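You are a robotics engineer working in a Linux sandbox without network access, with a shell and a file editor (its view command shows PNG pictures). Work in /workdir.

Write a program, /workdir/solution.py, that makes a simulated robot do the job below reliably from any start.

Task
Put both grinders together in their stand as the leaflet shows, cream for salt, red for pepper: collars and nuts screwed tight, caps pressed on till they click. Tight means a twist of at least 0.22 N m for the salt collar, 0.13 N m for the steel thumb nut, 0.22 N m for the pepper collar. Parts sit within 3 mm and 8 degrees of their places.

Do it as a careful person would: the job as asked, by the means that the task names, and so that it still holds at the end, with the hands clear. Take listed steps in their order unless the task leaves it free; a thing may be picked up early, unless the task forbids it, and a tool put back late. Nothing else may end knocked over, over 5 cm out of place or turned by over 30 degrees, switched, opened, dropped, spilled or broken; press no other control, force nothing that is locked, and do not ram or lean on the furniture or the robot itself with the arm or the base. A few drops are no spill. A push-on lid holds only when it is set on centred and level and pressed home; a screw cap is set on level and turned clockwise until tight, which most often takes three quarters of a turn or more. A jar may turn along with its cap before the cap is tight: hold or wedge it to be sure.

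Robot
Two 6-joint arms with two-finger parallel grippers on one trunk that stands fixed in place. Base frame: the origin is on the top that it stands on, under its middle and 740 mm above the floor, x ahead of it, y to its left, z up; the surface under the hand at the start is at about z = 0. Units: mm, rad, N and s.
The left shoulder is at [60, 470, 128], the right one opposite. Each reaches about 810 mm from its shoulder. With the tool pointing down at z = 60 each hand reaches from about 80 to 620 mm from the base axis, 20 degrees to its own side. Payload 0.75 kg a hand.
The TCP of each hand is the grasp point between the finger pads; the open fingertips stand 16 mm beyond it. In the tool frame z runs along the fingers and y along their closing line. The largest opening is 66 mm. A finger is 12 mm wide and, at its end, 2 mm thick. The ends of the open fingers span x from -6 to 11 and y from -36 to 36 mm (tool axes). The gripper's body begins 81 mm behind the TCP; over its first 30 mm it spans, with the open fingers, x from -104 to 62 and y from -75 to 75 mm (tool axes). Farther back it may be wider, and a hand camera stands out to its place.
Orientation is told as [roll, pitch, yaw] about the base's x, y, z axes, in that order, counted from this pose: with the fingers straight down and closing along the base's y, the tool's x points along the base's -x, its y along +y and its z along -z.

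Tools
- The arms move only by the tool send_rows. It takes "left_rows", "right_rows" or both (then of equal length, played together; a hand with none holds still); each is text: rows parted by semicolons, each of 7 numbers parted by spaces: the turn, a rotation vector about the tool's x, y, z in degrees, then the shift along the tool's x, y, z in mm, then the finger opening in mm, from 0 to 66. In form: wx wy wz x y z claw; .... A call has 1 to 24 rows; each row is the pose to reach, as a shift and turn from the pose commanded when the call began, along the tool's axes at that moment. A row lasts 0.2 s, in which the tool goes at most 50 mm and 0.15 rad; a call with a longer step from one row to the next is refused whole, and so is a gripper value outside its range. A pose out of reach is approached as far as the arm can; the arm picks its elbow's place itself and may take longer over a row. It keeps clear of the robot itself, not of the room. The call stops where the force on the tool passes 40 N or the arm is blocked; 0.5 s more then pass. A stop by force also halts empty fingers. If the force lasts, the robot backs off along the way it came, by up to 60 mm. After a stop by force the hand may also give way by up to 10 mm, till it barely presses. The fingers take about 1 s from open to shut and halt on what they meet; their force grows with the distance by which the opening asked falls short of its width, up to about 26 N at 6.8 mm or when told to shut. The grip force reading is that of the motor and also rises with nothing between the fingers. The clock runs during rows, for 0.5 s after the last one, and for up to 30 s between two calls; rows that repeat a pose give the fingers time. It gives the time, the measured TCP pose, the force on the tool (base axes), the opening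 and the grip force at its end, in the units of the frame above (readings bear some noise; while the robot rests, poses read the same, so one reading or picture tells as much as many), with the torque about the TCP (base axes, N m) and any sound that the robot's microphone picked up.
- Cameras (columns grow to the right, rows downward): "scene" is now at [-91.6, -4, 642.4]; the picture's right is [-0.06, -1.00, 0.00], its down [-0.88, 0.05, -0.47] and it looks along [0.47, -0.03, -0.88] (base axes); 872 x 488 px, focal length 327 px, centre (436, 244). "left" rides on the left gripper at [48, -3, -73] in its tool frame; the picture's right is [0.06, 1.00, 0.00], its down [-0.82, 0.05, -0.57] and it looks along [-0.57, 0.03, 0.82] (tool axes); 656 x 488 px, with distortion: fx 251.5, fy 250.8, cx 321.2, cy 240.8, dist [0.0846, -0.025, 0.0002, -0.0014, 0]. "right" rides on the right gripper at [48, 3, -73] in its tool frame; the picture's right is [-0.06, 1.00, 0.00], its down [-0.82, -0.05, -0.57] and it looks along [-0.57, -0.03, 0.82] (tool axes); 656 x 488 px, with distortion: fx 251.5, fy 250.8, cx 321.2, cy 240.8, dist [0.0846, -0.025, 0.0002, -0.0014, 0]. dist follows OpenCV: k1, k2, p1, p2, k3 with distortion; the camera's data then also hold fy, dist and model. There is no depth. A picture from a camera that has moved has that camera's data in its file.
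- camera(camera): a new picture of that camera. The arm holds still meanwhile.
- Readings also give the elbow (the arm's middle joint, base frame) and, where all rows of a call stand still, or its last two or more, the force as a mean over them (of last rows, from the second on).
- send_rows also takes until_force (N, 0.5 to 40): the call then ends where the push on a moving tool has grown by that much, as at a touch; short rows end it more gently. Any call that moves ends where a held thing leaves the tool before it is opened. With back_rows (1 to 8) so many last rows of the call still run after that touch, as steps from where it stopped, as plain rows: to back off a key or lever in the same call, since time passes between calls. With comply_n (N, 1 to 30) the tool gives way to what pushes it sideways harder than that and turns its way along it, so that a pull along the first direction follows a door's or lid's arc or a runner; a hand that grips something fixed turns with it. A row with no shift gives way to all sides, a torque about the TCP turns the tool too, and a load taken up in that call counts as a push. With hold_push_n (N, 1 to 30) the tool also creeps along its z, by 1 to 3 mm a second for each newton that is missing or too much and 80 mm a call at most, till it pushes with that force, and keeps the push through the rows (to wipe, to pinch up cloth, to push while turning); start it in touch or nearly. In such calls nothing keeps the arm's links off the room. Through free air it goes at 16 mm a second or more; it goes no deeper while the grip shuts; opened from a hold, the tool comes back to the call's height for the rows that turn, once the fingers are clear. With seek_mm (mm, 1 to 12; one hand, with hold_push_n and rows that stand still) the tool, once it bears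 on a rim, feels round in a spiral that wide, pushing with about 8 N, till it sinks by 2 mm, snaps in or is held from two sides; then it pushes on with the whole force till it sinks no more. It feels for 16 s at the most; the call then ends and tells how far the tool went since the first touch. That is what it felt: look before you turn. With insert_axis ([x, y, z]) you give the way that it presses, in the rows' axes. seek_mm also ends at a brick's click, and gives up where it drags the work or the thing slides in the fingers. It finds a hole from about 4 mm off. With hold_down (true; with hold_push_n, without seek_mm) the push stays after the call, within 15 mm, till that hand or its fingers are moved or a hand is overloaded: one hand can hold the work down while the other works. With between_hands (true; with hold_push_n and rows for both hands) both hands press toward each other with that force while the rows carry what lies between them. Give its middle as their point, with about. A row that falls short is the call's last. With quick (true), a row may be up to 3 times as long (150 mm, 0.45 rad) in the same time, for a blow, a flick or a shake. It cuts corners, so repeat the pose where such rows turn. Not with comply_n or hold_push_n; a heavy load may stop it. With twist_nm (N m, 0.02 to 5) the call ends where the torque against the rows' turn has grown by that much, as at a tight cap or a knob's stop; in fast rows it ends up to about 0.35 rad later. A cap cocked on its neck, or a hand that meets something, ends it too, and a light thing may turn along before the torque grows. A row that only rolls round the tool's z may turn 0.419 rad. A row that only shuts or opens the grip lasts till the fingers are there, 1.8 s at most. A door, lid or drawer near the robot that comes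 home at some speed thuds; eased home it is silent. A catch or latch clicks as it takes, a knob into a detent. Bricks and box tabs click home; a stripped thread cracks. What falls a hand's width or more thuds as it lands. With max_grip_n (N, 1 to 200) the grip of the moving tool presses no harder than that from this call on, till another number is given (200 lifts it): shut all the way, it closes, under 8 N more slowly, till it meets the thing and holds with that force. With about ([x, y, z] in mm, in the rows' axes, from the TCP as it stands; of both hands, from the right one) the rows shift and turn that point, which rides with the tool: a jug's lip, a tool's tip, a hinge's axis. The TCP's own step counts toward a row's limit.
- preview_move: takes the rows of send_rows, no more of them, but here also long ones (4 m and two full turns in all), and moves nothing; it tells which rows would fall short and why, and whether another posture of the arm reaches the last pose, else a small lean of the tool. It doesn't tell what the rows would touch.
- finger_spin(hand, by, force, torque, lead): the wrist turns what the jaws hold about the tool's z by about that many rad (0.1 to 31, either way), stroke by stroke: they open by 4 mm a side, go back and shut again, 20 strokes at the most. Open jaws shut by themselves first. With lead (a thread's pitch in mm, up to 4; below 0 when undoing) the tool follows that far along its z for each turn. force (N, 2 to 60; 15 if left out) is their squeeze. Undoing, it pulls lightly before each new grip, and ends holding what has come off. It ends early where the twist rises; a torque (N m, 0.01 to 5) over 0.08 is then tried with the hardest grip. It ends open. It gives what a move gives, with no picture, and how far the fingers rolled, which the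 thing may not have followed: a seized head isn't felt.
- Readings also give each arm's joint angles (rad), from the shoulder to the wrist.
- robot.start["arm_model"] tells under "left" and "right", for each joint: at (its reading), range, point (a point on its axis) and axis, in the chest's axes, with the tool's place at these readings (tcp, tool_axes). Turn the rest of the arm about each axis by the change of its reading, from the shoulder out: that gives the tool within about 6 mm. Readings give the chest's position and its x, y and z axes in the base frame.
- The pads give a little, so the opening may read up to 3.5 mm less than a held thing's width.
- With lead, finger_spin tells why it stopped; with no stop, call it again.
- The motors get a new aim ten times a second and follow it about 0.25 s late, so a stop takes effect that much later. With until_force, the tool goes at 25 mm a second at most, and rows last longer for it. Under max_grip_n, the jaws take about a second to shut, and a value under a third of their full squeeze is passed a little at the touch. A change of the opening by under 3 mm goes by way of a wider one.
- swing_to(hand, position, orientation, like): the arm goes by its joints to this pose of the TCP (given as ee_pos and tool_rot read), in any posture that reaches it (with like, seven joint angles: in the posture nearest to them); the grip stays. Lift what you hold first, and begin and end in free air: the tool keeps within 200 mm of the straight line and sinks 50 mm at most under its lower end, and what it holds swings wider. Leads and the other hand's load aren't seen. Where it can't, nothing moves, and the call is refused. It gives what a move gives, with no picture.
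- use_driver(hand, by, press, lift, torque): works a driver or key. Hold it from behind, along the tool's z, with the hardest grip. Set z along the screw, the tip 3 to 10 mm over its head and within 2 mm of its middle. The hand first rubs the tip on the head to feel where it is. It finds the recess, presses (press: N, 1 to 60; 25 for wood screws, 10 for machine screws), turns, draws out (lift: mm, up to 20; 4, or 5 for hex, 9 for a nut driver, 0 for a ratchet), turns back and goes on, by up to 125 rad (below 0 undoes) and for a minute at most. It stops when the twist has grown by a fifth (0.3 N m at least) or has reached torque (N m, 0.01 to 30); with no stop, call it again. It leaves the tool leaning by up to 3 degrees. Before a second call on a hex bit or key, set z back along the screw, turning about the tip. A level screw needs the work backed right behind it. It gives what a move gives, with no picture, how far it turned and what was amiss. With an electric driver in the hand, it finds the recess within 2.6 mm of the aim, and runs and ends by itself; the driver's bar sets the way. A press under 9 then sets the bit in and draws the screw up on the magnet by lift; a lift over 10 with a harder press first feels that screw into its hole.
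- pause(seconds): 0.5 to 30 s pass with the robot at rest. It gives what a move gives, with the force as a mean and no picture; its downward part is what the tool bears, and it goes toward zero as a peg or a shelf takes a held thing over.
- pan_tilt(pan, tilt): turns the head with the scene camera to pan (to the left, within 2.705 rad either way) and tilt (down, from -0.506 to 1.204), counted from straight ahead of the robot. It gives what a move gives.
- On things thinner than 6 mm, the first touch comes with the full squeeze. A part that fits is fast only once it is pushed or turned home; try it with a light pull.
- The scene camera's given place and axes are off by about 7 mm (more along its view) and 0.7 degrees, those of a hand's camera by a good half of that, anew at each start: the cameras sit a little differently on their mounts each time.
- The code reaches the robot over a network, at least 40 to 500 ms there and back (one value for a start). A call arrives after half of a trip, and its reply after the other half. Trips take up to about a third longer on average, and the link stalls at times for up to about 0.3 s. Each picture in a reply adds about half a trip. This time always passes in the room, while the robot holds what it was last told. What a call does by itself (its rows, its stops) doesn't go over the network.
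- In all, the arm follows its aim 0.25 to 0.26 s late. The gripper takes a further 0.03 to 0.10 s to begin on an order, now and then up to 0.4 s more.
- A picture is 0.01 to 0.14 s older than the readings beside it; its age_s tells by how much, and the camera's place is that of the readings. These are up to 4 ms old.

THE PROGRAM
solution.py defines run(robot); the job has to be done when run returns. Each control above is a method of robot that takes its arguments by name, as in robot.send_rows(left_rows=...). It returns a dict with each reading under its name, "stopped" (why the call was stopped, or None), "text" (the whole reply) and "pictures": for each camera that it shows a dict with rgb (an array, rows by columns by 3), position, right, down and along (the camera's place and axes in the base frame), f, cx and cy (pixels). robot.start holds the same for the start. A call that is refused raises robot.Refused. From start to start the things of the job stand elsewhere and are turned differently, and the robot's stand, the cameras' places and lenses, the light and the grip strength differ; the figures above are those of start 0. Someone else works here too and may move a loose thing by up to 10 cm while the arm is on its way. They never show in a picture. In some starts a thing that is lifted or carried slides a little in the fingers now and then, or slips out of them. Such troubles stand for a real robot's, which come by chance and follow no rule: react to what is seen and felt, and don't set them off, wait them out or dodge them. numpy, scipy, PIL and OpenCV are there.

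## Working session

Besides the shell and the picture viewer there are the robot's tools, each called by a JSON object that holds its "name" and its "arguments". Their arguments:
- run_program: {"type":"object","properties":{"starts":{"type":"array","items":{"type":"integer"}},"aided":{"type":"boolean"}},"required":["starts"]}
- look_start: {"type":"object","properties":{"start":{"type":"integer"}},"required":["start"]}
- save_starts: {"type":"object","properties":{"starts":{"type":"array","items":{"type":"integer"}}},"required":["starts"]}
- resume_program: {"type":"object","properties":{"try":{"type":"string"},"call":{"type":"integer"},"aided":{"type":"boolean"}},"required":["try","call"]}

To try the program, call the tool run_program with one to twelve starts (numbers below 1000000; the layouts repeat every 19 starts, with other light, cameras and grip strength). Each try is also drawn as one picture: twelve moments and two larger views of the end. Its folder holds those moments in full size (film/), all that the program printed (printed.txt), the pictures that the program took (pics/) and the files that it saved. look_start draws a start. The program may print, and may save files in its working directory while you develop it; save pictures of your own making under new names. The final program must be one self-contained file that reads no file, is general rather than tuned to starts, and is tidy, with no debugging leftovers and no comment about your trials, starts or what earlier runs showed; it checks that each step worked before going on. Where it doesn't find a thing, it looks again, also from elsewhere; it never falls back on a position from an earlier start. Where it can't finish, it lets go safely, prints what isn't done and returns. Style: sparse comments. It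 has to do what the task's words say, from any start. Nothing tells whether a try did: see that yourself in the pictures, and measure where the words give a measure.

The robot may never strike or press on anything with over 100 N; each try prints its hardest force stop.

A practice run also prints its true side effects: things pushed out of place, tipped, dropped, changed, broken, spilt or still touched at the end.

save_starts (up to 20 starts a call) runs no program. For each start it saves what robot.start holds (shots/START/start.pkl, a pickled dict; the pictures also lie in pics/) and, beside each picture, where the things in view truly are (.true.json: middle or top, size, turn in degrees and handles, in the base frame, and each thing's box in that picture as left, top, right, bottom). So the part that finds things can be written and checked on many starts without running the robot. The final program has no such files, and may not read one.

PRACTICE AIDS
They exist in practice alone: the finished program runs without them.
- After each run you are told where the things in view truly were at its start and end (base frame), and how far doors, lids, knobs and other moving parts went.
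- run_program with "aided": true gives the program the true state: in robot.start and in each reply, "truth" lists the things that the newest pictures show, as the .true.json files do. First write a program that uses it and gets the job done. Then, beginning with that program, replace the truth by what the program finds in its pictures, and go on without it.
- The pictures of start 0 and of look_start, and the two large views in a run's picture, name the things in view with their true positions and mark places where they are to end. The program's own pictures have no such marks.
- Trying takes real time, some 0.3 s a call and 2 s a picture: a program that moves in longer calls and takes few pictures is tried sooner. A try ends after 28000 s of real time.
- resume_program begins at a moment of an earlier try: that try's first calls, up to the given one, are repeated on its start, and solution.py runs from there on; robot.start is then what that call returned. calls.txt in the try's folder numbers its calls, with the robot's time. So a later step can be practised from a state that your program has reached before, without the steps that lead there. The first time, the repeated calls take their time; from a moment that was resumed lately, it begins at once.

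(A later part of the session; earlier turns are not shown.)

```bash
cd /workdir; ls runs/024_start58/snap | grep nut | head -70; cat dev/ms.py
```

```text
0967.5_10_l_over_nut.pkl
0973.2_11_l_grip_nut.pkl
0979.2_12_l_far_nut.pkl
0982.8_13_l_near_nut.pkl
0992.0_14_l_hangs_nut.pkl
0994.1_15_l_near_nut.pkl
0999.8_16_l_hangs_nut.pkl
1002.0_17_l_near_nut.pkl
1011.5_18_l_hangs_nut.pkl
1013.8_19_l_near_nut.pkl
1023.8_20_l_hangs_nut.pkl
1026.1_21_l_near_nut.pkl
1031.9_22_l_hangs_nut.pkl
1034.1_23_l_near_nut.pkl
1042.1_24_l_hangs_nut.pkl
1044.4_25_l_near_nut.pkl
1054.1_26_l_hangs_nut.pkl
1056.2_27_l_near_nut.pkl
1062.8_28_l_hangs_nut.pkl
1065.0_29_l_near_nut.pkl
1075.1_30_l_hangs_nut.pkl
1077.1_31_l_near_nut.pkl
1086.0_32_l_hangs_nut.pkl
1088.3_33_l_near_nut.pkl
1093.9_34_l_hangs_nut.pkl
1096.0_35_l_near_nut.pkl
1101.1_36_l_hangs_nut.pkl
1103.2_37_l_near_nut.pkl
1110.1_38_l_hangs_nut.pkl
1112.3_39_l_near_nut.pkl
1133.6_40_l_over_nut.pkl
1139.0_41_l_grip_nut.pkl
1156.9_42_l_find_nut.pkl
1156.9_43_l_find_nut.pkl
1156.9_44_l_find_nut.pkl
1156.9_45_l_find_nut.pkl
1161.3_46_l_over_nut.pkl
1168.0_47_l_grip_nut.pkl
1173.1_48_l_far_nut.pkl
1176.7_49_l_near_nut.pkl
1195.6_50_l_measure_nut.pkl
1215.5_51_l_measure_nut.pkl
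1238.3_52_l_measure_nut.pkl
1259.8_53_l_measure_nut.pkl
1607.2_76_l_measure_nut.pkl
1611.4_77_l_measure_nut.pkl
1629.5_78_l_measure_nut.pkl
1652.4_79_l_measure_nut.pkl
1673.8_80_l_measure_nut.pkl
2013.1_03_l_measure_nut.pkl
2017.5_04_l_measure_nut.pkl
2037.2_05_l_measure_nut.pkl
2062.3_06_l_measure_nut.pkl
2085.8_07_l_measure_nut.pkl
2102.9_08_l_measure_nut.pkl
2456.3_31_l_measure_nut.pkl
2460.4_32_l_measure_nut.pkl
2480.7_33_l_measure_nut.pkl
2502.5_34_l_measure_nut.pkl
import sys,glob; sys.path.insert(0,'/workdir/dev')
from sn import *
# ms.py run:pattern:slice ...
T=[];N=[]
for a in sys.argv[1:]:
    if a in('nodots','full'): continue
    r,p,*sl=a.split(':'); run=glob.glob(f'runs/{r}')[0]
    F=sorted({f for q in p.split(',') for f in glob.glob(f'{run}/snap/*{q}*.pkl')})
    if sl: F=F[slice(*[int(x) if x else None for x in sl])]
    for f in F:
        x=load(f); T.append(x); N.append(r.split('_start')[1]+' '+x[0].name)
T=T[:20]; cols=3 if len(T)<=6 else 4 if len(T)<=12 else 5
sheet([tile(x[0],[] if 'full' in sys.argv else x[1],x[2],size=1500//cols,dots='nodots' not in sys.argv) for x in T],'pics/a.png',cols,N)
```

```bash
cd /workdir; grep -v -E "preview|  bear" runs/024_start56/notes.txt | awk '$1>=1231 && $1<=1345' | cut -c1-190; python3 dev/ms.py 024_start56:lean:1:13
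```

```text
1231 steadied 49.80 [ 0.2 -1.4 -0.2] [ 0.1  0.3 -2.8]
1231 CK peppersteady
1235   go [ 0.1  0.4  3.7 -0.4 -0.2  0.1] dq [ 0.5 -8.1  2.6 -2.1 -2.2  2.4] F [-0.9  3.6 -1.8] 13
1235 over nut [-0.8  0.6  0.4] 0.56 lean 0.16 [ 1.4  0.6  0.9 -0.0  1.5  0.3]
1236   go [ 1.0 -0.3 -0.4  0.2 -0.1 -0.1] dq [-1.4  5.3 -7.9 -1.5  5.6 -2.3] F [ 0.8 -4.1  1.1] 3
1237   go [-0.6 -0.7 -2.4  0.1  0.3 -0.1] dq [ 0.4  5.1 -1.2  2.8 -1.2 -0.5] F [ 0.8 -4.8  0.5] 1
1238   go [-0.7  1.2 -2.9  0.3  0.4 -0.1] dq [-0.7 -0.4  9.6  4.1 -2.4 -0.5] F [ 1.1 -5.6  0.3] 1
1239   go [ 0.7  1.4  0.8  0.2 -0.1 -0.1] dq [ 0.5 -2.3  1.1 -6.2  4.8  0.4] F [ 0.2 -0.9 -0.4] 1
1240 regrip 19.30 [ 1.3 -0.6 22.9]
1249    twists [10.9  8.9]
1249 tighten 0.64 F [-0.4  1.8 -4.2] T 8.88 19.70 False
1252 over nut [1.2 0.5 0.9] 0.51 lean 0.16 [ 1.4  0.6  1.0 -0.0  1.4  0.3]
1254   go [ 1.3 -0.1  2.4 -0.6 -0.4  0.1] dq [ -0.7  -8.3   7.5  -4.2 -10.2   1.0] F [-1.3  3.3 -1.4] 1
1254   go [-0.3 -0.4  0.0 -0.3  0.2  0.1] dq [-0.3 -2.7  5.0  3.2 -6.9  0.5] F [ 0.2  3.9 -0.2] 1
1256 regrip 20.20 [ 0.8  0.6 20.4]
1266    twists [20.1 19.3 12.0  9.8]
1266 tighten 0.63 F [-0.7  3.5  3.5] T 9.82 19.70 False
1269 over nut [ 0.3 -0.9 -0.5] 0.48 lean 0.16 [ 1.4  0.6  0.9 -0.0  1.4  0.3]
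1270   go [ 0.1 -0.3 -0.2  0.2  0.1 -0.1] dq [-0.3  2.9 -4.4  0.7  3.0 -2.4] F [-0.4  1.4  0.3] 1
1271 regrip 20.00 [ 0.5 -0.0 20.5]
1280    twists [22.9 15.6 14.9 14.0]
1280 tighten 0.64 F [-0.1  1.6 -0.2] T 13.97 19.60 False
1284 over nut [-0.2  0.6 -0.1] 0.49 lean 0.16 [ 1.4  0.6  0.9 -0.0  1.4  0.3]
1285   go [ 0.3  0.3 -1.5  0.3  0.1 -0.0] dq [-0.8  4.6 -3.7  0.4  5.1 -2.5] F [ 0.4 -2.8  0.3] 1
1286   go [ 0.1  0.1 -3.6  0.2  0.1 -0.0] dq [ 0.7  3.4  5.6 -2.3 -4.9  0.6] F [ 1.0 -4.7  1.7] 1
1287   go [ 0.2 -0.1  1.1 -0.0  0.0 -0.1] dq [-0.4 -2.8  1.5  0.3 -2.2 -1.5] F [ 0.8 -4.7  1.2] 1
1288   go [-0.6 -0.1 -0.1 -0.0  0.3 -0.1] dq [ 0.2  0.0  0.4  2.7 -0.3 -1.0] F [ 0.2 -2.4  0.1] 1
1289 regrip 19.70 [ 0.2 -0.0 20.8]
1295 STOP stopped in row 19 (left hand): the held thing left the tool; the commanded pose is now the F [-0.3 -1.8  1.3] T [ 4.0  1.0 -2.0]
1296    twists [1.9]
1296 tighten 0.51 F [ 0.5  1.2 -1.0] T 1.94 0.00 False
1299 over nut [ 1.6 -5.1  2.9] 0.34 lean 0.16 [ 1.4  0.6  1.0 -0.0  1.4  0.3]
1302   go [ 0.9  0.3  2.0 -0.2 -0.0 -0.0] dq [-1.8 -3.0 -1.2  0.6  1.1 -1.6] F [-1.2  4.4 -0.8] 3
1303   go [ 0.1 -0.3 -3.0 -0.2 -0.0 -0.1] dq [  1.6   0.4   9.4  -4.3 -10.3   0.2] F [ 0.4 -1.0  0.8] 1
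1304   go [-0.9  0.1 -1.0 -0.1  0.0 -0.2] dq [ 1.5 -0.3  3.9  0.5 -2.5 -1.1] F [-0.6  4.6 -0.5] 1
1305   go [-0.1 -0.5  0.2  0.0 -0.2 -0.1] dq [  0.2   5.3 -10.4   0.2   7.6  -2.5] F [-1.7  3.0 -0.8] 1
1306 regrip 17.20 [ 0.0  0.7 20.9]
1308 STOP stopped in row 10 (left hand): the held thing left the tool; the commanded pose is now the F [0.6 0.6 0.7] T [ 2.0 -3.0  1.0]
1309    twists [-2.4]
1309 tighten 0.22 F [ 0.3  1.5 -0.4] T -2.44 0.00 False
1312 over nut [ 0.4 -3.6  1.9] 0.28 lean 0.16 [ 1.4  0.6  0.9 -0.0  1.5  0.3]
1315   go [ 0.1 -0.2  0.3  0.1  0.0  0.1] dq [-0.1  0.3 -1.5  0.0  0.6  1.3] F [ 0.4 -2.4  1.7] 1
1316 regrip 0.00 [-0.7  3.6 21.0]
1316 tighten 0.00 F [ 0.0 -2.1  1.3] T 1.11 0.00 False
1319 over nut [ 0.9 -3.9  2.2] 0.26 lean 0.16 [ 1.4  0.6  0.9 -0.0  1.5  0.3]
1322   go [-1.4 -0.1 -0.9  0.2 -0.1  0.0] dq [ 3.5 -1.5  5.5 -2.9 -3.9  2.7] F [ 0.5 -3.7  0.4] 1
1323   go [-0.9  0.6 -1.8  0.4 -0.0  0.2] dq [ 2.3  1.1  3.4 -2.8  1.1  0.9] F [-1.1  2.1 -1.0] 1
1324   go [ 1.7  0.0  2.0  0.1 -0.5  0.4] dq [-1.9 -0.6 -5.2 -3.4  3.1  1.3] F [-1.4  2.7 -1.6] 1
1325   go [ 0.8  0.2 -1.9  0.2 -0.2  0.4] dq [ 0.1  0.0  6.2 -4.4 -5.5  5.9] F [ 1.3 -2.1  1.1] 1
1326 regrip 0.00 [-1.1  1.5 18.6]
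1326 tighten -0.00 F [-0.7  1.3 -1.2] T 2.00 0.00 False
1329 over nut [ 0.9 -3.9  2.1] 0.29 lean 0.16 [ 1.4  0.6  0.9 -0.0  1.4  0.3]
1332   go [-0.4  0.1 -0.9  0.2 -0.1 -0.2] dq [ 0.4  0.1  2.5  0.5 -1.2 -4.3] F [-0.4 -0.3 -0.9] 1
1333 regrip 0.00 [-0.6  2.9 20.7]
1333 tighten 0.01 F [-1.4  3.6 -0.7] T 2.88 0.00 False
1336 over nut [ 1.0 -4.0  1.2] 0.24 lean 0.16 [ 1.4  0.6  0.9 -0.0  1.5  0.3]
1339   go [-1.8  1.1 -0.7  0.6 -0.1  0.1] dq [ 4.2 -0.4  1.4 -4.1  5.7  0.3] F [-0.4  2.0 -1.5] 1
1340   go [ 0.8  0.1 -0.3  0.0  0.2  0.4] dq [-2.4 -0.4  1.8  2.7 -2.1 -0.5] F [-0.9  1.3 -1.2] 1
1341 regrip 0.00 [-0.4  3.5 20.8]
1341 tighten -0.00 F [-0.6  4.0 -0.3] T -0.43 0.00 False
1344 over nut [ 0.7 -3.8  2.1] 0.27 lean 0.16 [ 1.4  0.6  0.9 -0.0  1.5  0.3]
```

View /workdir/pics/a.png

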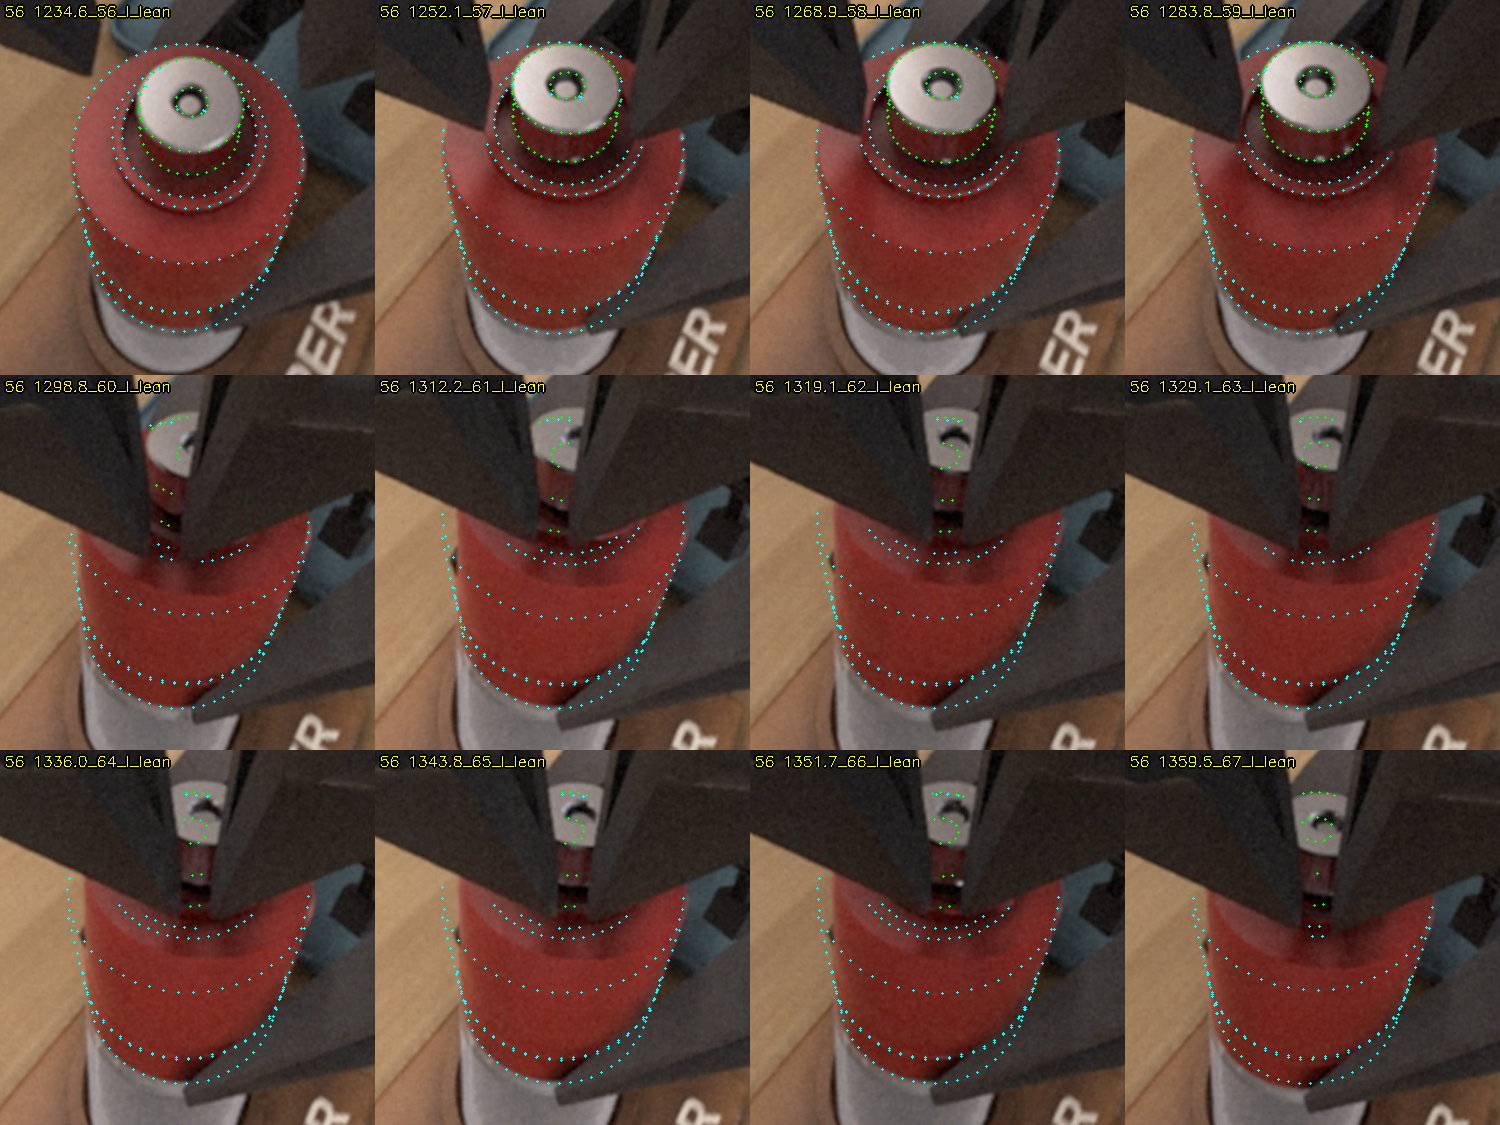

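```bash
cd /workdir; for s in 56 59 60 63 65 66 69 71 72 74; do echo "== $s"; grep -v -E "preview|  go|  bear" runs/024_start$s/notes.txt | awk '/CK pepperwasher/{f=1} f' | grep -E "twists|tighten|steadied|lean 0|STOP.*tool" | grep -v -E "pick|tighten -?0.0[01]" | awk '/over nut/{l=$(NF-7); match($0,/lean [0-9.]+/); L=substr($0,RSTART,RLENGTH); next} {print $0, (/tighten/?L:"")}' | cut -c1-120 | head -24; done
```

```text
== 56
944 steadied 50.00 [-0.9  1.7  1.2] [ 0.8 -0.9 -1.4] 
963    twists [26.2 16.0 15.1 11.0] 
963 tighten 0.63 F [ 0.8 -0.4 -0.1] T 11.03 19.30 True lean 0.00
1231 steadied 49.80 [ 0.2 -1.4 -0.2] [ 0.1  0.3 -2.8] 
1249    twists [10.9  8.9] 
1249 tighten 0.64 F [-0.4  1.8 -4.2] T 8.88 19.70 False lean 0.16
1266    twists [20.1 19.3 12.0  9.8] 
1266 tighten 0.63 F [-0.7  3.5  3.5] T 9.82 19.70 False lean 0.16
1280    twists [22.9 15.6 14.9 14.0] 
1280 tighten 0.64 F [-0.1  1.6 -0.2] T 13.97 19.60 False lean 0.16
1295 STOP stopped in row 19 (left hand): the held thing left the tool; the commanded pose is now the F [-0.3 -1.8  1.3] 
1296    twists [1.9] 
1296 tighten 0.51 F [ 0.5  1.2 -1.0] T 1.94 0.00 False lean 0.16
1308 STOP stopped in row 10 (left hand): the held thing left the tool; the commanded pose is now the F [0.6 0.6 0.7] T [
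1309    twists [-2.4] 
1309 tighten 0.22 F [ 0.3  1.5 -0.4] T -2.44 0.00 False lean 0.16
1411 STOP stopped in row 11 (left hand): the held thing left the tool; the commanded pose is now the F [-0.8  1.6  1.6] 
1412    twists [-1.4] 
1412 tighten 0.26 F [-0.7  0.1 -0.8] T -1.45 0.00 False lean 0.16
1493 steadied 49.70 [-0.4 -1.3  2.1] [ 1.3  0.4 -2.2] 
1508 STOP stopped in row 18 (left hand): the held thing left the tool; the commanded pose is now the F [-0.5 -1.8  3.0] 
1509    twists [-0.5] 
1509 tighten 0.48 F [-0.1  1.1 -0.7] T -0.49 0.00 False lean 0.17
1729 steadied 49.70 [-0.7 -2.5  0.1] [ 0.4  0.1 -1.4] 
== 59
967 steadied 49.40 [-0.2  0.7 -0.3] [ 0.3  0.2 -1.4] 
983    twists [13.7  5.6] 
983 tighten 0.63 F [ 0.4 -0.3  0.3] T 5.64 19.60 False lean 0.00
997 tighten 0.43 F [-1.7 -2.3  0.0] T 1.10 19.60 True lean 0.00
1254 steadied 48.70 [1.7 2.2 0.1] [-0.2  0.3 -4.1] 
1272 tighten 0.48 F [-0.8  1.9  1.0] T 4.05 19.00 True lean 0.21
== 60
974 steadied 49.50 [-1.4  2.1  1.2] [-0.0 -0.2  0.6] 
994    twists [14.6 14.1  8.4  6.4] 
994 tighten 0.63 F [0.8 2.1 0.0] T 6.38 19.10 False lean 0.00
1013    twists [18.8 11.5  8.5  9.6] 
1013 tighten 0.64 F [-1.5 -5.6  2.2] T 9.58 18.70 False lean 0.00
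1026 tighten 0.20 F [-1.1 -4.4 -0.7] T 6.31 19.30 True lean 0.00
1318 steadied 48.80 [-1.9 -1.4  0.7] [ 0.5  0.7 -2.4] 
1333 tighten 0.42 F [ 0.8 -0.1 -0.1] T 4.75 19.30 True lean 0.20
== 63
1048 steadied 49.40 [0.0 2.3 0.2] [-0.8 -0.3 -0.1] 
1068    twists [19.6 12.3  9.3 10.5] 
1068 tighten 0.64 F [-0.6 -1.5  2.0] T 10.45 19.20 False lean 0.00
1079 tighten 0.17 F [-0.2 -1.9 -1.3] T 0.03 19.20 True lean 0.00
1389 steadied 50.20 [-0.5 -1.4  2.0] [0.1 0.4 0.6] 
1408 tighten 0.39 F [-0.8  1.4  0.2] T 6.23 19.20 True lean 0.16
== 65
1107 steadied 49.60 [-1.0  0.2  0.1] [ 0.6 -1.0  0.3] 
1126 tighten 0.58 F [ 0.3 -0.1  0.2] T -1.62 19.20 True lean 0.00
1422 steadied 49.60 [-1.1 -1.4 -0.9] [ 0.1  0.2 -0.3] 
1441 tighten 0.58 F [-0.4  0.1  0.1] T 3.01 19.20 True lean 0.23
== 66
925 steadied 49.80 [-0.6  1.2 -0.2] [-0.1 -0.5 -1.5] 
942 tighten 0.46 F [-0.8 -3.2 -1.9] T -2.93 19.50 True lean 0.09
1191 steadied 49.00 [-0.5 -2.1  1.7] [ 0.5  0.1 -2.1] 
1207 tighten 0.48 F [ 0.4 -1.3 -0.6] T 1.39 19.20 True lean 0.08
== 69
1012 steadied 49.70 [-1.9  1.9  1.4] [ 0.4 -0.6 -1.2] 
1032    twists [21.0 17.2 11.2 12.2] 
1032 tighten 0.63 F [ 0.1 -1.2  0.1] T 12.17 19.00 False lean 0.00
1042 tighten 0.05 F [ 0.0 -2.7 -0.3] T -2.70 19.00 True lean 0.00
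1311 steadied 49.40 [-0.5 -1.8 -0.9] [-0.1  1.0 -1.7] 
1328 tighten 0.54 F [ 0.0 -3.8  0.9] T -1.45 19.20 True lean 0.13
== 71
799 steadied 49.80 [-0.4  0.1  0.3] [ 0.4 -1.1 -0.6] 
817 tighten 0.60 F [ 0.7  1.2 -0.4] T -4.03 18.90 True lean 0.00
1038 steadied 48.90 [-0.7 -1.2  0.3] [ 0.4  0.4 -2.4] 
1054 tighten 0.49 F [ 0.0  1.3 -0.1] T 2.09 19.20 True lean 0.25
== 72
858 steadied 49.20 [0.5 0.0 3.6] [ 0.3 -0.3 -0.8] 
875 tighten 0.57 F [0.1 0.4 1.7] T -1.96 19.20 True lean 0.05
1117 steadied 49.60 [-0.5 -1.2  0.4] [ 0.5  0.6 -1.0] 
1130 tighten 0.34 F [-1.5  1.7 -3.5] T 2.06 19.20 True lean 0.27
== 74
979 steadied 49.30 [-0.3  0.2 -0.2] [ 0.2 -0.7 -0.4] 
995 tighten 0.43 F [ 1.2  0.8 -0.6] T -0.99 19.00 True lean 0.00
```

```bash
cd /workdir; for s in 56 58 59 60 62 63 65 66 69 71 72 74; do echo "== $s"; grep -v -E "preview|  go|  bear" runs/024_start$s/notes.txt | awk '/CK pepperseal/{f=1} /CK peppercollar$/{f=0} f' | grep -E "twists|tighten|STOP.*tool" | cut -c1-140 | head -24; done; python3 dev/pk3.py 024
```

```text
== 56
299 tighten at [ 1.0 -1.8 28.2]
303 tighten 0.09 [-0.0  0.2 67.2] F [-0.3  0.7  2.0] T [ 9.0 10.0 -1.0] 40.40 True
400 tighten at [ 0.3 -0.3 29.2]
405 tighten 0.09 [-0.1 -0.5 66.3] F [ 0.3 -0.5  0.3] T [-1.0  8.0 -2.0] 39.60 True
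== 58
378 tighten at [ 1.6  0.5 28.7]
381 tighten 0.03 [-0.1  0.1 66.3] F [ 0.2  0.1 -2.5] T [2.0 0.0 2.0] 39.80 True
504 tighten at [-0.4  0.9 31.0]
510    twists [6.1]
510 tighten 0.60 [ 0.5 -0.5 65.4] F [-0.2  2.8 29.2] T [-4.0 -1.0  6.0] 40.50 False
553 tighten at [ 2.8  0.1 32.4]
557 tighten 0.07 [-0.4 -0.5 65.9] F [ 0.1 -1.1  1.0] T [ 0.0  2.0 -2.0] 39.80 True
== 59
287 tighten at [ 0.3 -1.9 31.4]
291 tighten 0.16 [ 0.2 -0.8 66.6] F [ 0.1 -0.8 -0.4] T [6.0 7.0 0.0] 39.60 True
392 tighten at [-0.6  1.9 25.6]
402    twists [32.1 21.3 16.2  6.2]
402 tighten 0.58 [ 0.6  0.0 66.0] F [ 1.6  0.9 23.2] T [-18.0 -11.0   7.0] 40.40 False
436 tighten at [ 2.5  1.3 28.0]
442 tighten 0.20 [ 0.0 -0.4 65.9] F [-0.5 -0.8  1.6] T [-2.0  1.0 -3.0] 39.80 True
== 60
311 tighten at [ 0.0 -1.1 30.5]
314 tighten 0.05 [-0.1  0.6 63.8] F [ 0.0 -0.4 -1.1] T [ 2.0  4.0 -2.0] 39.40 True
422 tighten at [ 0.2  1.0 32.9]
426 tighten 0.10 [-0.0 -0.6 66.4] F [-1.5 -1.8 -0.4] T [ 5.0  2.0 -4.0] 40.30 True
== 62
267 tighten at [ 0.3 -1.3 27.7]
274 tighten 0.38 [-0.9 -0.5 66.0] F [-0.4  0.8 -1.6] T [ 4.0  1.0 -1.0] 39.50 True
357 tighten at [-0.1  1.3 27.6]
361 tighten 0.08 [-0.3  0.0 66.2] F [-0.2  0.2  0.3] T [-14.0   8.0   0.0] 40.10 True
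== 63
340 tighten at [ 0.1 -0.1 30.2]
346 tighten 0.24 [-0.1 -0.6 65.7] F [-0.6  0.2 -0.7] T [0.0 6.0 1.0] 39.70 True
452 tighten at [ 0.4  0.4 30.7]
456 tighten 0.08 [-0.2 -0.1 66.7] F [-0.2 -1.7 -1.0] T [  5.0 -10.0   1.0] 39.40 True
== 65
352 tighten at [ 0.7 -1.2 27.7]
356 tighten 0.09 [ 0.1  0.1 66.6] F [-0.4  0.5 -0.2] T [-5.0  7.0  0.0] 40.00 True
467 tighten at [ 0.1  1.5 31.8]
471 tighten 0.11 [ 0.6 -0.8 66.2] F [ 0.5  0.6 -0.2] T [12.0  2.0  1.0] 40.30 True
== 66
296 tighten at [-1.0 -0.3 30.5]
305    twists [33.8 25.8 16.8 15.8]
305 tighten 0.58 [ 1.0 -0.1 65.4] F [ 0.0 -0.9 30.2] T [-11.0   6.0  16.0] 39.80 False
330 tighten at [ 3.5  1.6 27.4]
332 tighten 0.01 [ 0.4 -0.3 65.8] F [-0.3  0.2 -0.9] T [9.0 0.0 1.0] 39.50 True
428 tighten at [-0.2  0.0 30.0]
432 tighten 0.07 [ 0.1 -0.2 65.9] F [ 0.7 -0.5  2.2] T [-17.0   6.0   4.0] 39.50 True
== 69
388 tighten at [ 1.1 -0.4 28.0]
391 tighten 0.05 [-0.2  0.1 66.6] F [ 0.7 -0.4  1.2] T [13.0 -3.0  1.0] 39.60 True
483 tighten at [-0.3 -0.7 30.5]
488 tighten 0.27 [-0.3  0.1 66.3] F [-0.3  1.7 -0.1] T [-15.0   0.0   0.0] 40.30 True
== 71
253 tighten at [ 0.0 -2.1 31.9]
256 tighten 0.04 [-0.3  0.2 65.7] F [-1.1 -0.7  0.6] T [14.0 13.0 -2.0] 39.30 True
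333 tighten at [ 0.3  1.1 27.8]
337 tighten 0.10 [-0.4 -0.9 67.0] F [-0.6  0.2 -0.3] T [-14.0  13.0   1.0] 40.50 True
== 72
290 tighten at [ 0.7 -1.3 30.9]
292 tighten 0.04 [ 0.0 -0.2 64.2] F [-0.8  0.6 -2.5] T [ 2.0 -2.0 -1.0] 39.20 True
388 tighten at [-0.6 -0.3 26.9]
392 tighten 0.11 [-0.2 -0.8 66.2] F [-1.3 -1.5 -1.5] T [15.0 -7.0 -2.0] 39.20 True
== 74
277 tighten at [ 1.1 -1.8 29.9]
279 tighten 0.04 [ 0.3  0.1 65.4] F [ 0.7 -1.8  1.7] T [13.0 14.0 -5.0] 40.30 True
382 tighten at [ 0.8 -0.3 28.1]
386 tighten 0.12 [-0.3 -0.3 66.4] F [-0.6 -2.1 -0.6] T [9.0 5.0 2.0] 39.20 True
jar [23  1] ok [ 0.08 -0.29] [0.71 0.87] end [ 0.28 -0.   -0.1 ] [0.41 0.8  0.41] bad 1 [-0.8  0. ] [0. 0.]
    x -9 -1.2 1 0;    x -1.2 -0.6 5 1;    x -0.6 0 4 0;    x 0 0.6 9 0;    x 0.6 1.2 4 0;    x 1.2 9 1 0;
seal [21  3] ok [-0.37  0.03] [0.64 0.61] end [ 0.13  0.02 63.65] [0.54 0.99 1.13] bad 3 [-0.57 -1.33] [0.17 0.33]
    x -9 -1.2 5 0;    x -1.2 -0.6 4 1;    x -0.6 0 8 2;    x 0 0.6 5 0;    x 0.6 1.2 2 0;    x 1.2 9 0 0;
collar [23  1] ok [-0.83  0.  ] [0.78 0.68] end [-0.75 -0.2  73.6 ] [1.1  0.52 1.02] bad 1 [-0.4 -0.5] [0. 0.]
    x -9 -1.2 8 0;    x -1.2 -0.6 5 0;    x -0.6 0 7 1;    x 0 0.6 4 0;    x 0.6 1.2 0 0;    x 1.2 9 0 0;
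spring [22  2] ok [-0.   -0.26] [0.51 0.58] end [ 0.28 -0.11 82.71] [0.52 1.1  1.37] bad 2 [ 0.75 -0.85] [0.45 1.15]
    x -9 -1.2 0 0;    x -1.2 -0.6 2 0;    x -0.6 0 13 0;    x 0 0.6 7 1;    x 0.6 1.2 1 1;    x 1.2 9 1 0;
ring [20  2  1] ok [-0.07  0.02] [0.71 0.64] end [-0.01 -0.2  83.11] [0.57 0.79 0.62] bad 4 [-0.68  1.  ] [0.8  1.27]
    x -9 -1.2 1 2;    x -1.2 -0.6 5 1;    x -0.6 0 7 0;    x 0 0.6 6 0;    x 0.6 1.2 2 1;    x 1.2 9 2 0;
cone [21  0  1] ok [0.11 0.09] [0.63 0.67] end [ 0.37 -0.08 92.75] [0.34 0.93 0.95] bad 2 [0.3  0.95] [0.7  0.75]
    x -9 -1.2 0 0;    x -1.2 -0.6 3 0;    x -0.6 0 8 1;    x 0 0.6 7 0;    x 0.6 1.2 2 1;    x 1.2 9 2 0;
head [21  1] ok [ 0.19 -0.29] [0.6  0.87] end [ 0.24 -0.08 83.04] [0.36 0.58 0.45] bad 1 [1.3 0.6] [0. 0.]
    x -9 -1.2 0 0;    x -1.2 -0.6 2 0;    x -0.6 0 6 0;    x 0 0.6 10 0;    x 0.6 1.2 3 0;    x 1.2 9 1 1;
washer [20  0  2] ok [-0.26 -0.02] [0.63 0.55] end [ -0.24  -0.03 117.26] [0.74 0.66 0.77] bad 4 [-0.8 -0.4] [0.65 0.49]
    x -9 -1.2 2 1;    x -1.2 -0.6 4 2;    x -0.6 0 9 0;    x 0 0.6 4 1;    x 0.6 1.2 3 0;    x 1.2 9 0 0;
nut [17  1  1  0  1] ok [-0.05 -0.08] [0.55 0.67] end [  0.03  -0.17 123.45] [0.55 0.66 1.37] bad 7 [ 0.06 -0.03] [0.96 1.37]
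    x -9 -1.2 1 1;    x -1.2 -0.6 2 1;    x -0.6 0 7 1;    x 0 0.6 8 2;    x 0.6 1.2 2 2;    x 1.2 9 0 0;
cap [18] ok [-0.06  0.1 ] [0.88 0.81] end [  0.36  -0.06 115.56] [0.81 0.85 1.58] bad 0
    x -9 -1.2 2 0;    x -1.2 -0.6 3 0;    x -0.6 0 4 0;    x 0 0.6 5 0;    x 0.6 1.2 2 0;    x 1.2 9 2 0;
```

```bash
cd /workdir; python3 dev/ms.py 024_start58:_nut:0:6 024_start58:_nut:30:44 nodots
```

```text
(no output)
```

View /workdir/pics/a.png

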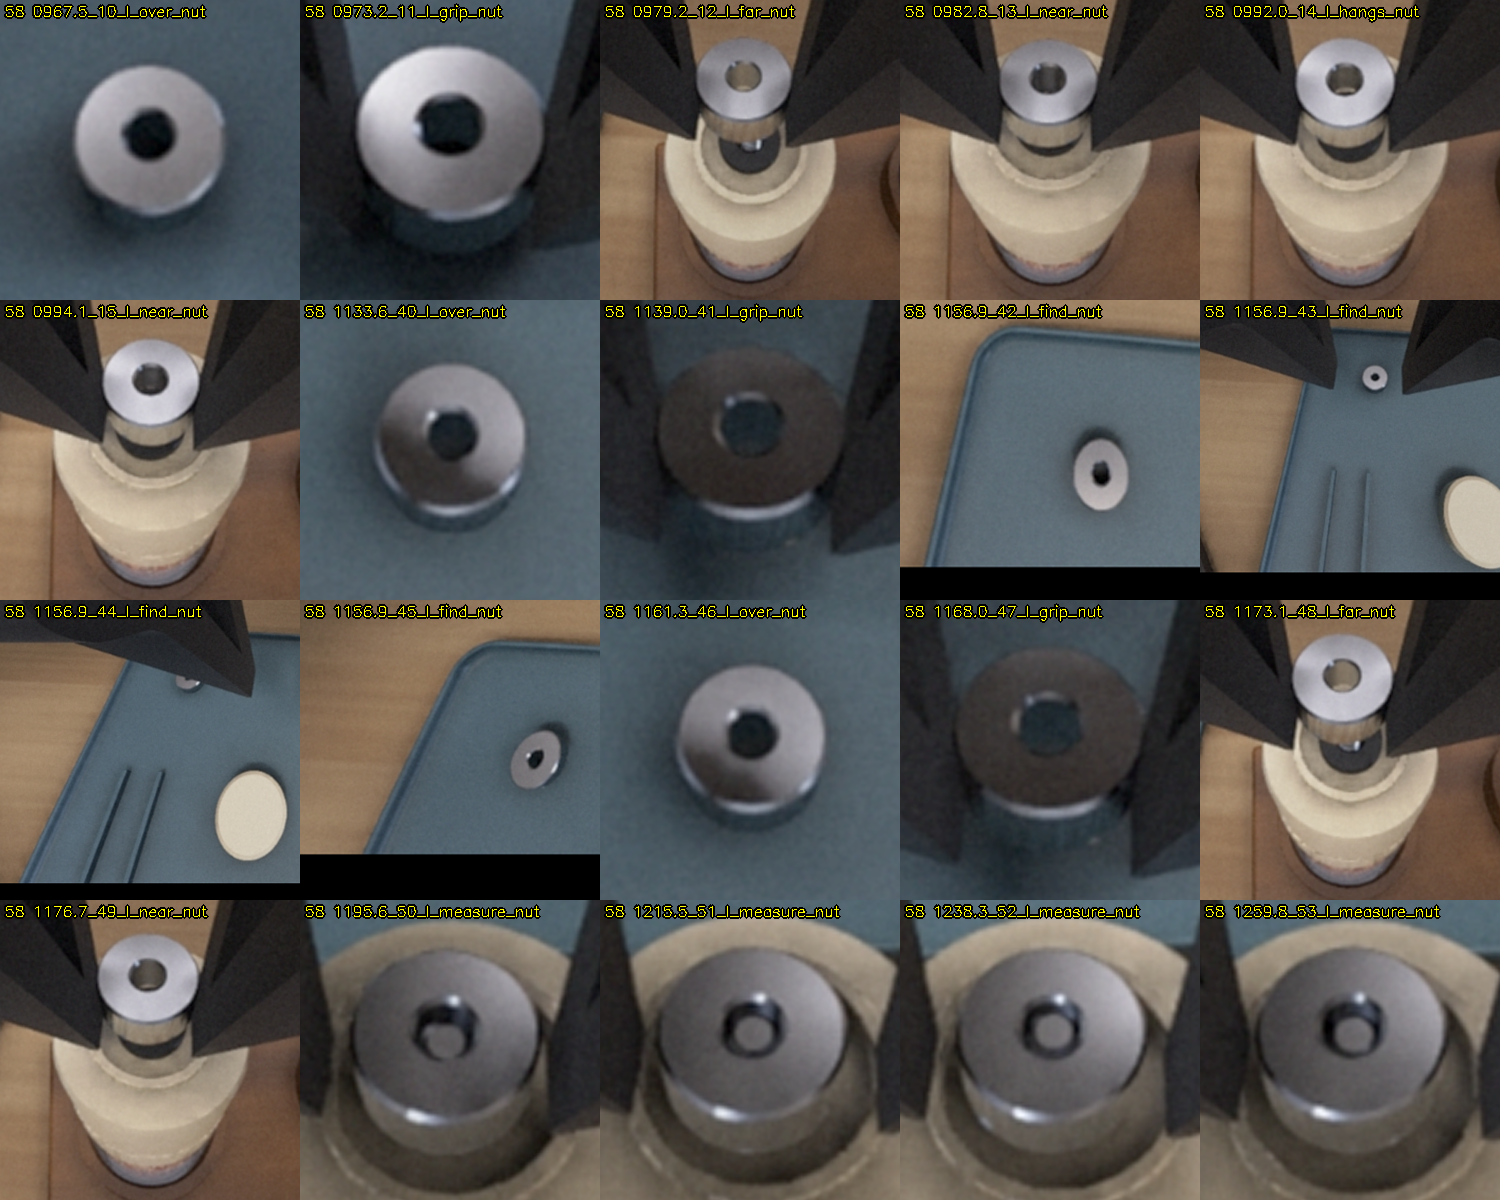

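```bash
cd /workdir; grep -H -E "slipped out" runs/*/notes.txt | cut -c1-150; echo; ls runs | cut -c1-3 | sort | uniq -c | tr '\n' ' '; echo; grep -c "gripped " runs/*/notes.txt | awk -F: '{s+=$2} END{print "grips",s}'; grep -v -E "preview|  bear" runs/024_start62/notes.txt | awk '/CK saltring/{f=1} f' | cut -c1-200 | head -50
```

```text
runs/020_start14/notes.txt:1162 MISHAP the nut slipped out of the fingers
runs/020_start15/notes.txt:95 MISHAP the jar slipped out of the fingers
runs/021_start16/notes.txt:1212 MISHAP the nut slipped out of the fingers
runs/022_start40/notes.txt:89 MISHAP the jar slipped out of the fingers
runs/022_start44/notes.txt:147 MISHAP the seal slipped out of the fingers
runs/024_start58/notes.txt:1143 MISHAP the nut slipped out of the fingers
runs/024_start62/notes.txt:450 MISHAP the ring slipped out of the fingers

      1 002       1 003       1 004       3 005       1 006       3 007       4 008       1 009       1 010       1 011       1 012       1 013       1 014       1 015       6 016      12 017       1 018       1 019      12 020       1 021      12 022       1 023      12 024 
grips 700
442 CK saltring
444   go [-0.6 -0.8  0.0 -0.0 -0.1  0.2] dq [ 2.5 -3.4  3.9 -2.4 -1.1 -0.6] F [-0.2 -0.4  1.2] 6
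444 pick pepper ring [ 148.0 -188.6    4.0] [ 0.3 -0.0 -0.5] 0.83 yaw 0.00 lean 0.00
445   go [-0.1  0.6  0.3  0.0 -0.1  0.1] dq [ 1.6  0.1 -1.5 -1.5  0.3 -0.3] F [-0.4  1.5  1.8] 3
446   go [ 0.3 -0.1  0.4 -0.2  0.1 -0.1] dq [-2.4  1.4 -3.8  2.6  6.7 -3.1] F [-0.3  1.0  1.1] 1
447 gripped 28.10 miss [ 0.3 -0.1  0.4] seen [-0.4 -0.3 -0.6] in hand [ 2.7 -0.0 23.8] 0.81
450 SOUND ['heard: thud']
450 STOP stopped in row 10 (right hand): the held thing left the tool; the commanded pose is now th F [2.4 3.0 0.7] T [-5.0  3.0  2.0]
450 MISHAP the ring slipped out of the fingers
452   go [-0.2 -1.6  0.5  0.2  0.1 -0.1] dq [-3.0 -6.6  7.9  3.6 -2.8 -1.5] F [-1.3 -3.1 -1.9] 4
454   go [-0.1  1.3  0.3  0.2 -0.1  0.0] dq [ 1.4  2.0 -3.5 -0.6 -1.8  0.7] F [1.1 3.2 1.0] 5
456   go [ 0.3  0.8  1.6  0.1 -0.0  0.2] dq [ 0.3  1.0 -6.5 -0.2  3.9 -2.8] F [0.9 2.7 1.4] 5
458   go [-0.3  0.0 -0.9 -0.2  0.2 -0.2] dq [-0.1  2.6 -0.1  1.8  1.8  2.5] F [-1.3 -1.7 -1.1] 5
458 confirmed [('head', 0.82), ('cap', 0.86), ('cone', 0.72), ('washer', -1.0), ('nut', -1.0)]
458 find ring [(0.24, array([ 293.2, -169.4,    0.5])), (0.05, array([ 211.7, -171.1,    0.6])), (0.04, array([  96.9, -201.4,    2.2])), (0.01, array([ 168.2, -169.8,    3.6]))]
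460   go [ 0.6 -1.4 -1.3  0.3  0.1  0.1] dq [ -3.3  -7.1  13.1   2.1 -11.3  -4.6] F [-1.2 -3.0 -1.3] 7
462   go [0.1 1.2 2.2 0.4 0.1 0.0] dq [-2.0 -1.6 -6.0  3.3  0.5 -3.1] F [0.0 2.1 0.6] 6
464   go [-1.7  0.5  1.5  0.3 -0.2 -0.2] dq [11.7 -6.2 -1.6 -1.0  0.9 14.4] F [0.2 1.4 0.9] 5
467   go [ 1.2 -1.5 -2.1 -0.1  0.3  0.0] dq [-6.1  0.2  6.9  3.5 -3.8 -7.2] F [-1.5 -1.7 -0.7] 9
469   go [ 0.4  0.9  0.5 -0.1 -0.1 -0.2] dq [ 1.7  3.1 -4.8 -1.8  1.5  5.9] F [1.6 2.6 0.7] 6
471   go [ 0.6  1.4  1.0  0.1 -0.2 -0.1] dq [ 4.2  1.6 -4.6 -0.8 -0.6  6.2] F [1.3 1.4 0.9] 6
471 confirmed [('head', 0.8), ('cap', 0.78), ('cone', 0.77), ('washer', 0.64), ('nut', 0.69)]
471 find ring [(0.37, array([355.0, -84.8,   4.1])), (0.36, array([363.3, -44.7,   5.1])), (0.2, array([ 102.6, -374.3,    6.1])), (0.19, array([  47.8, -155.8,    5.4]))]
477   go [ 0.0  0.6  2.5  0.4 -0.2  0.1] dq [ 0.5 -6.5  2.4  0.5 -3.6 -1.4] F [0.5 0.5 1.8] 17
477 pick pepper ring [355.0 -84.8   4.0] [ 1.0  4.4 -0.1] -0.02 yaw 1.57 lean 0.00
479   go [-0.9  0.2  5.2  0.4  0.2 -0.3] dq [-1.2 -9.1 -1.4  7.8  6.4  1.9] F [-0.6 -1.0  4.1] 6
479 pick pepper ring [363.3 -44.7   4.0] [  2.8 -14.3   0.0] -0.47 yaw 1.57 lean 0.00
479 MISHAP the ring cannot be found within reach
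484   go [ 2.9  0.0 -1.9 -0.4  0.1  0.0] dq [-5.4 10.1 -8.1 -1.1  4.7 -6.3] F [1.9 3.9 1.7] 18
485   go [ 0.1 -0.0 -0.7  0.1 -0.1  0.1] dq [ 0.2 -0.7  3.2 -0.8 -3.8 -0.7] F [ 1.2  3.7 -0.4] 5
487   go [ 0.7  1.3  0.4  0.2  0.1 -0.2] dq [-2.1  2.7 -4.2  2.8 -1.4  1.3] F [0.9 3.1 0.6] 5
489   go [-2.3  0.8 -1.8 -0.2  0.3 -0.0] dq [5.2 2.7 2.9 2.5 0.5 5.5] F [-1.4 -1.5 -1.0] 5
489 confirmed [('head', 0.82), ('cap', 0.86), ('cone', 0.72), ('washer', -1.0), ('nut', -1.0)]
489 find ring [(0.29, array([ 290.1, -169.3,    1.8])), (0.05, array([  91.5, -206.1,    4.3])), (0.04, array([ 210.3, -170.3,    5.2])), (0.01, array([ 168.8, -169.7,    2.3]))]
492   go [-0.4 -1.3 -0.9 -0.3 -0.0 -0.0] dq [ 1.5 -0.7  4.1 -1.4  1.5  1.8] F [-0.9 -3.1 -1.3] 7
494   go [-0.3  1.5  1.5  0.5 -0.1 -0.1] dq [ 2.7 -1.6 -3.8 -0.1 -3.0  5.0] F [ 0.2  1.8 -0.3] 6
496   go [-0.4  0.5  0.5  0.1  0.2 -0.1] dq [-0.6  1.2 -2.5  3.6  1.5  1.7] F [0.3 1.8 1.4] 5
498   go [ 0.0 -0.7 -2.6 -0.2  0.4 -0.1] dq [-2.9  2.5  5.1  4.3 -2.0 -2.2] F [-2.0 -3.5 -2.3] 9
500   go [ 0.4  1.0 -0.1 -0.3 -0.1  0.1] dq [ 3.4  5.6 -5.3 -4.2  2.9  2.9] F [1.7 1.9 0.4] 6
502   go [ 1.2  0.1  1.5 -0.0  0.0  0.1] dq [-3.4  3.5 -7.6  0.5  4.8 -4.4] F [ 0.9  1.7 -0.2] 6
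502 confirmed [('head', 0.79), ('cap', 0.79), ('cone', 0.78), ('washer', 0.64), ('nut', 0.73)]
502 find ring [(0.28, array([373.7, -26.9,   3.4])), (0.22, array([  46.8, -152.6,    4.0])), (0.21, array([ 165.3, -374.7,    5.0])), (0.21, array([ 102.3, -375.0,    3.7]))]
502 MISHAP the ring cannot be found within reach
507   go [ 0.0 -0.4 -1.2  0.2  0.0  0.0] dq [-1.3 -2.8  8.0  1.9 -7.7 -1.9] F [-0.9 -2.2 -1.4] 10
509   go [ 1.0  0.9 -0.1 -0.1  0.1 -0.1] dq [-2.8  5.2 -6.7  2.0  3.3 -1.8] F [0.8 2.9 0.1] 5
511   go [-0.6 -0.2  1.2  0.2  0.1  0.0] dq [ 0.0 -3.7 -0.1  2.4  0.9 -0.5] F [1.1 3.0 1.2] 5
512   go [-1.2 -0.9 -1.5 -0.4 -0.1 -0.1] dq [ 4.0 -1.0  6.3 -4.9 -0.9  6.1] F [-1.9 -1.6 -1.3] 5
512 confirmed [('head', 0.8), ('cap', 0.79), ('cone', 0.74), ('washer', -1.0), ('nut', -1.0)]
512 find ring [(0.28, array([ 290.2, -169.5,    1.5])), (0.05, array([  96.7, -201.5,    3.2])), (0.04, array([ 207.7, -171.1,    2.8])), (0.01, array([ 168.2, -170.2,    5.0]))]
515   go [ 0.5 -1.5 -1.4  0.0  0.1  0.1] dq [-2.6 -4.3 10.0  1.6 -6.3 -3.8] F [-0.1 -2.4 -1.3] 7
```

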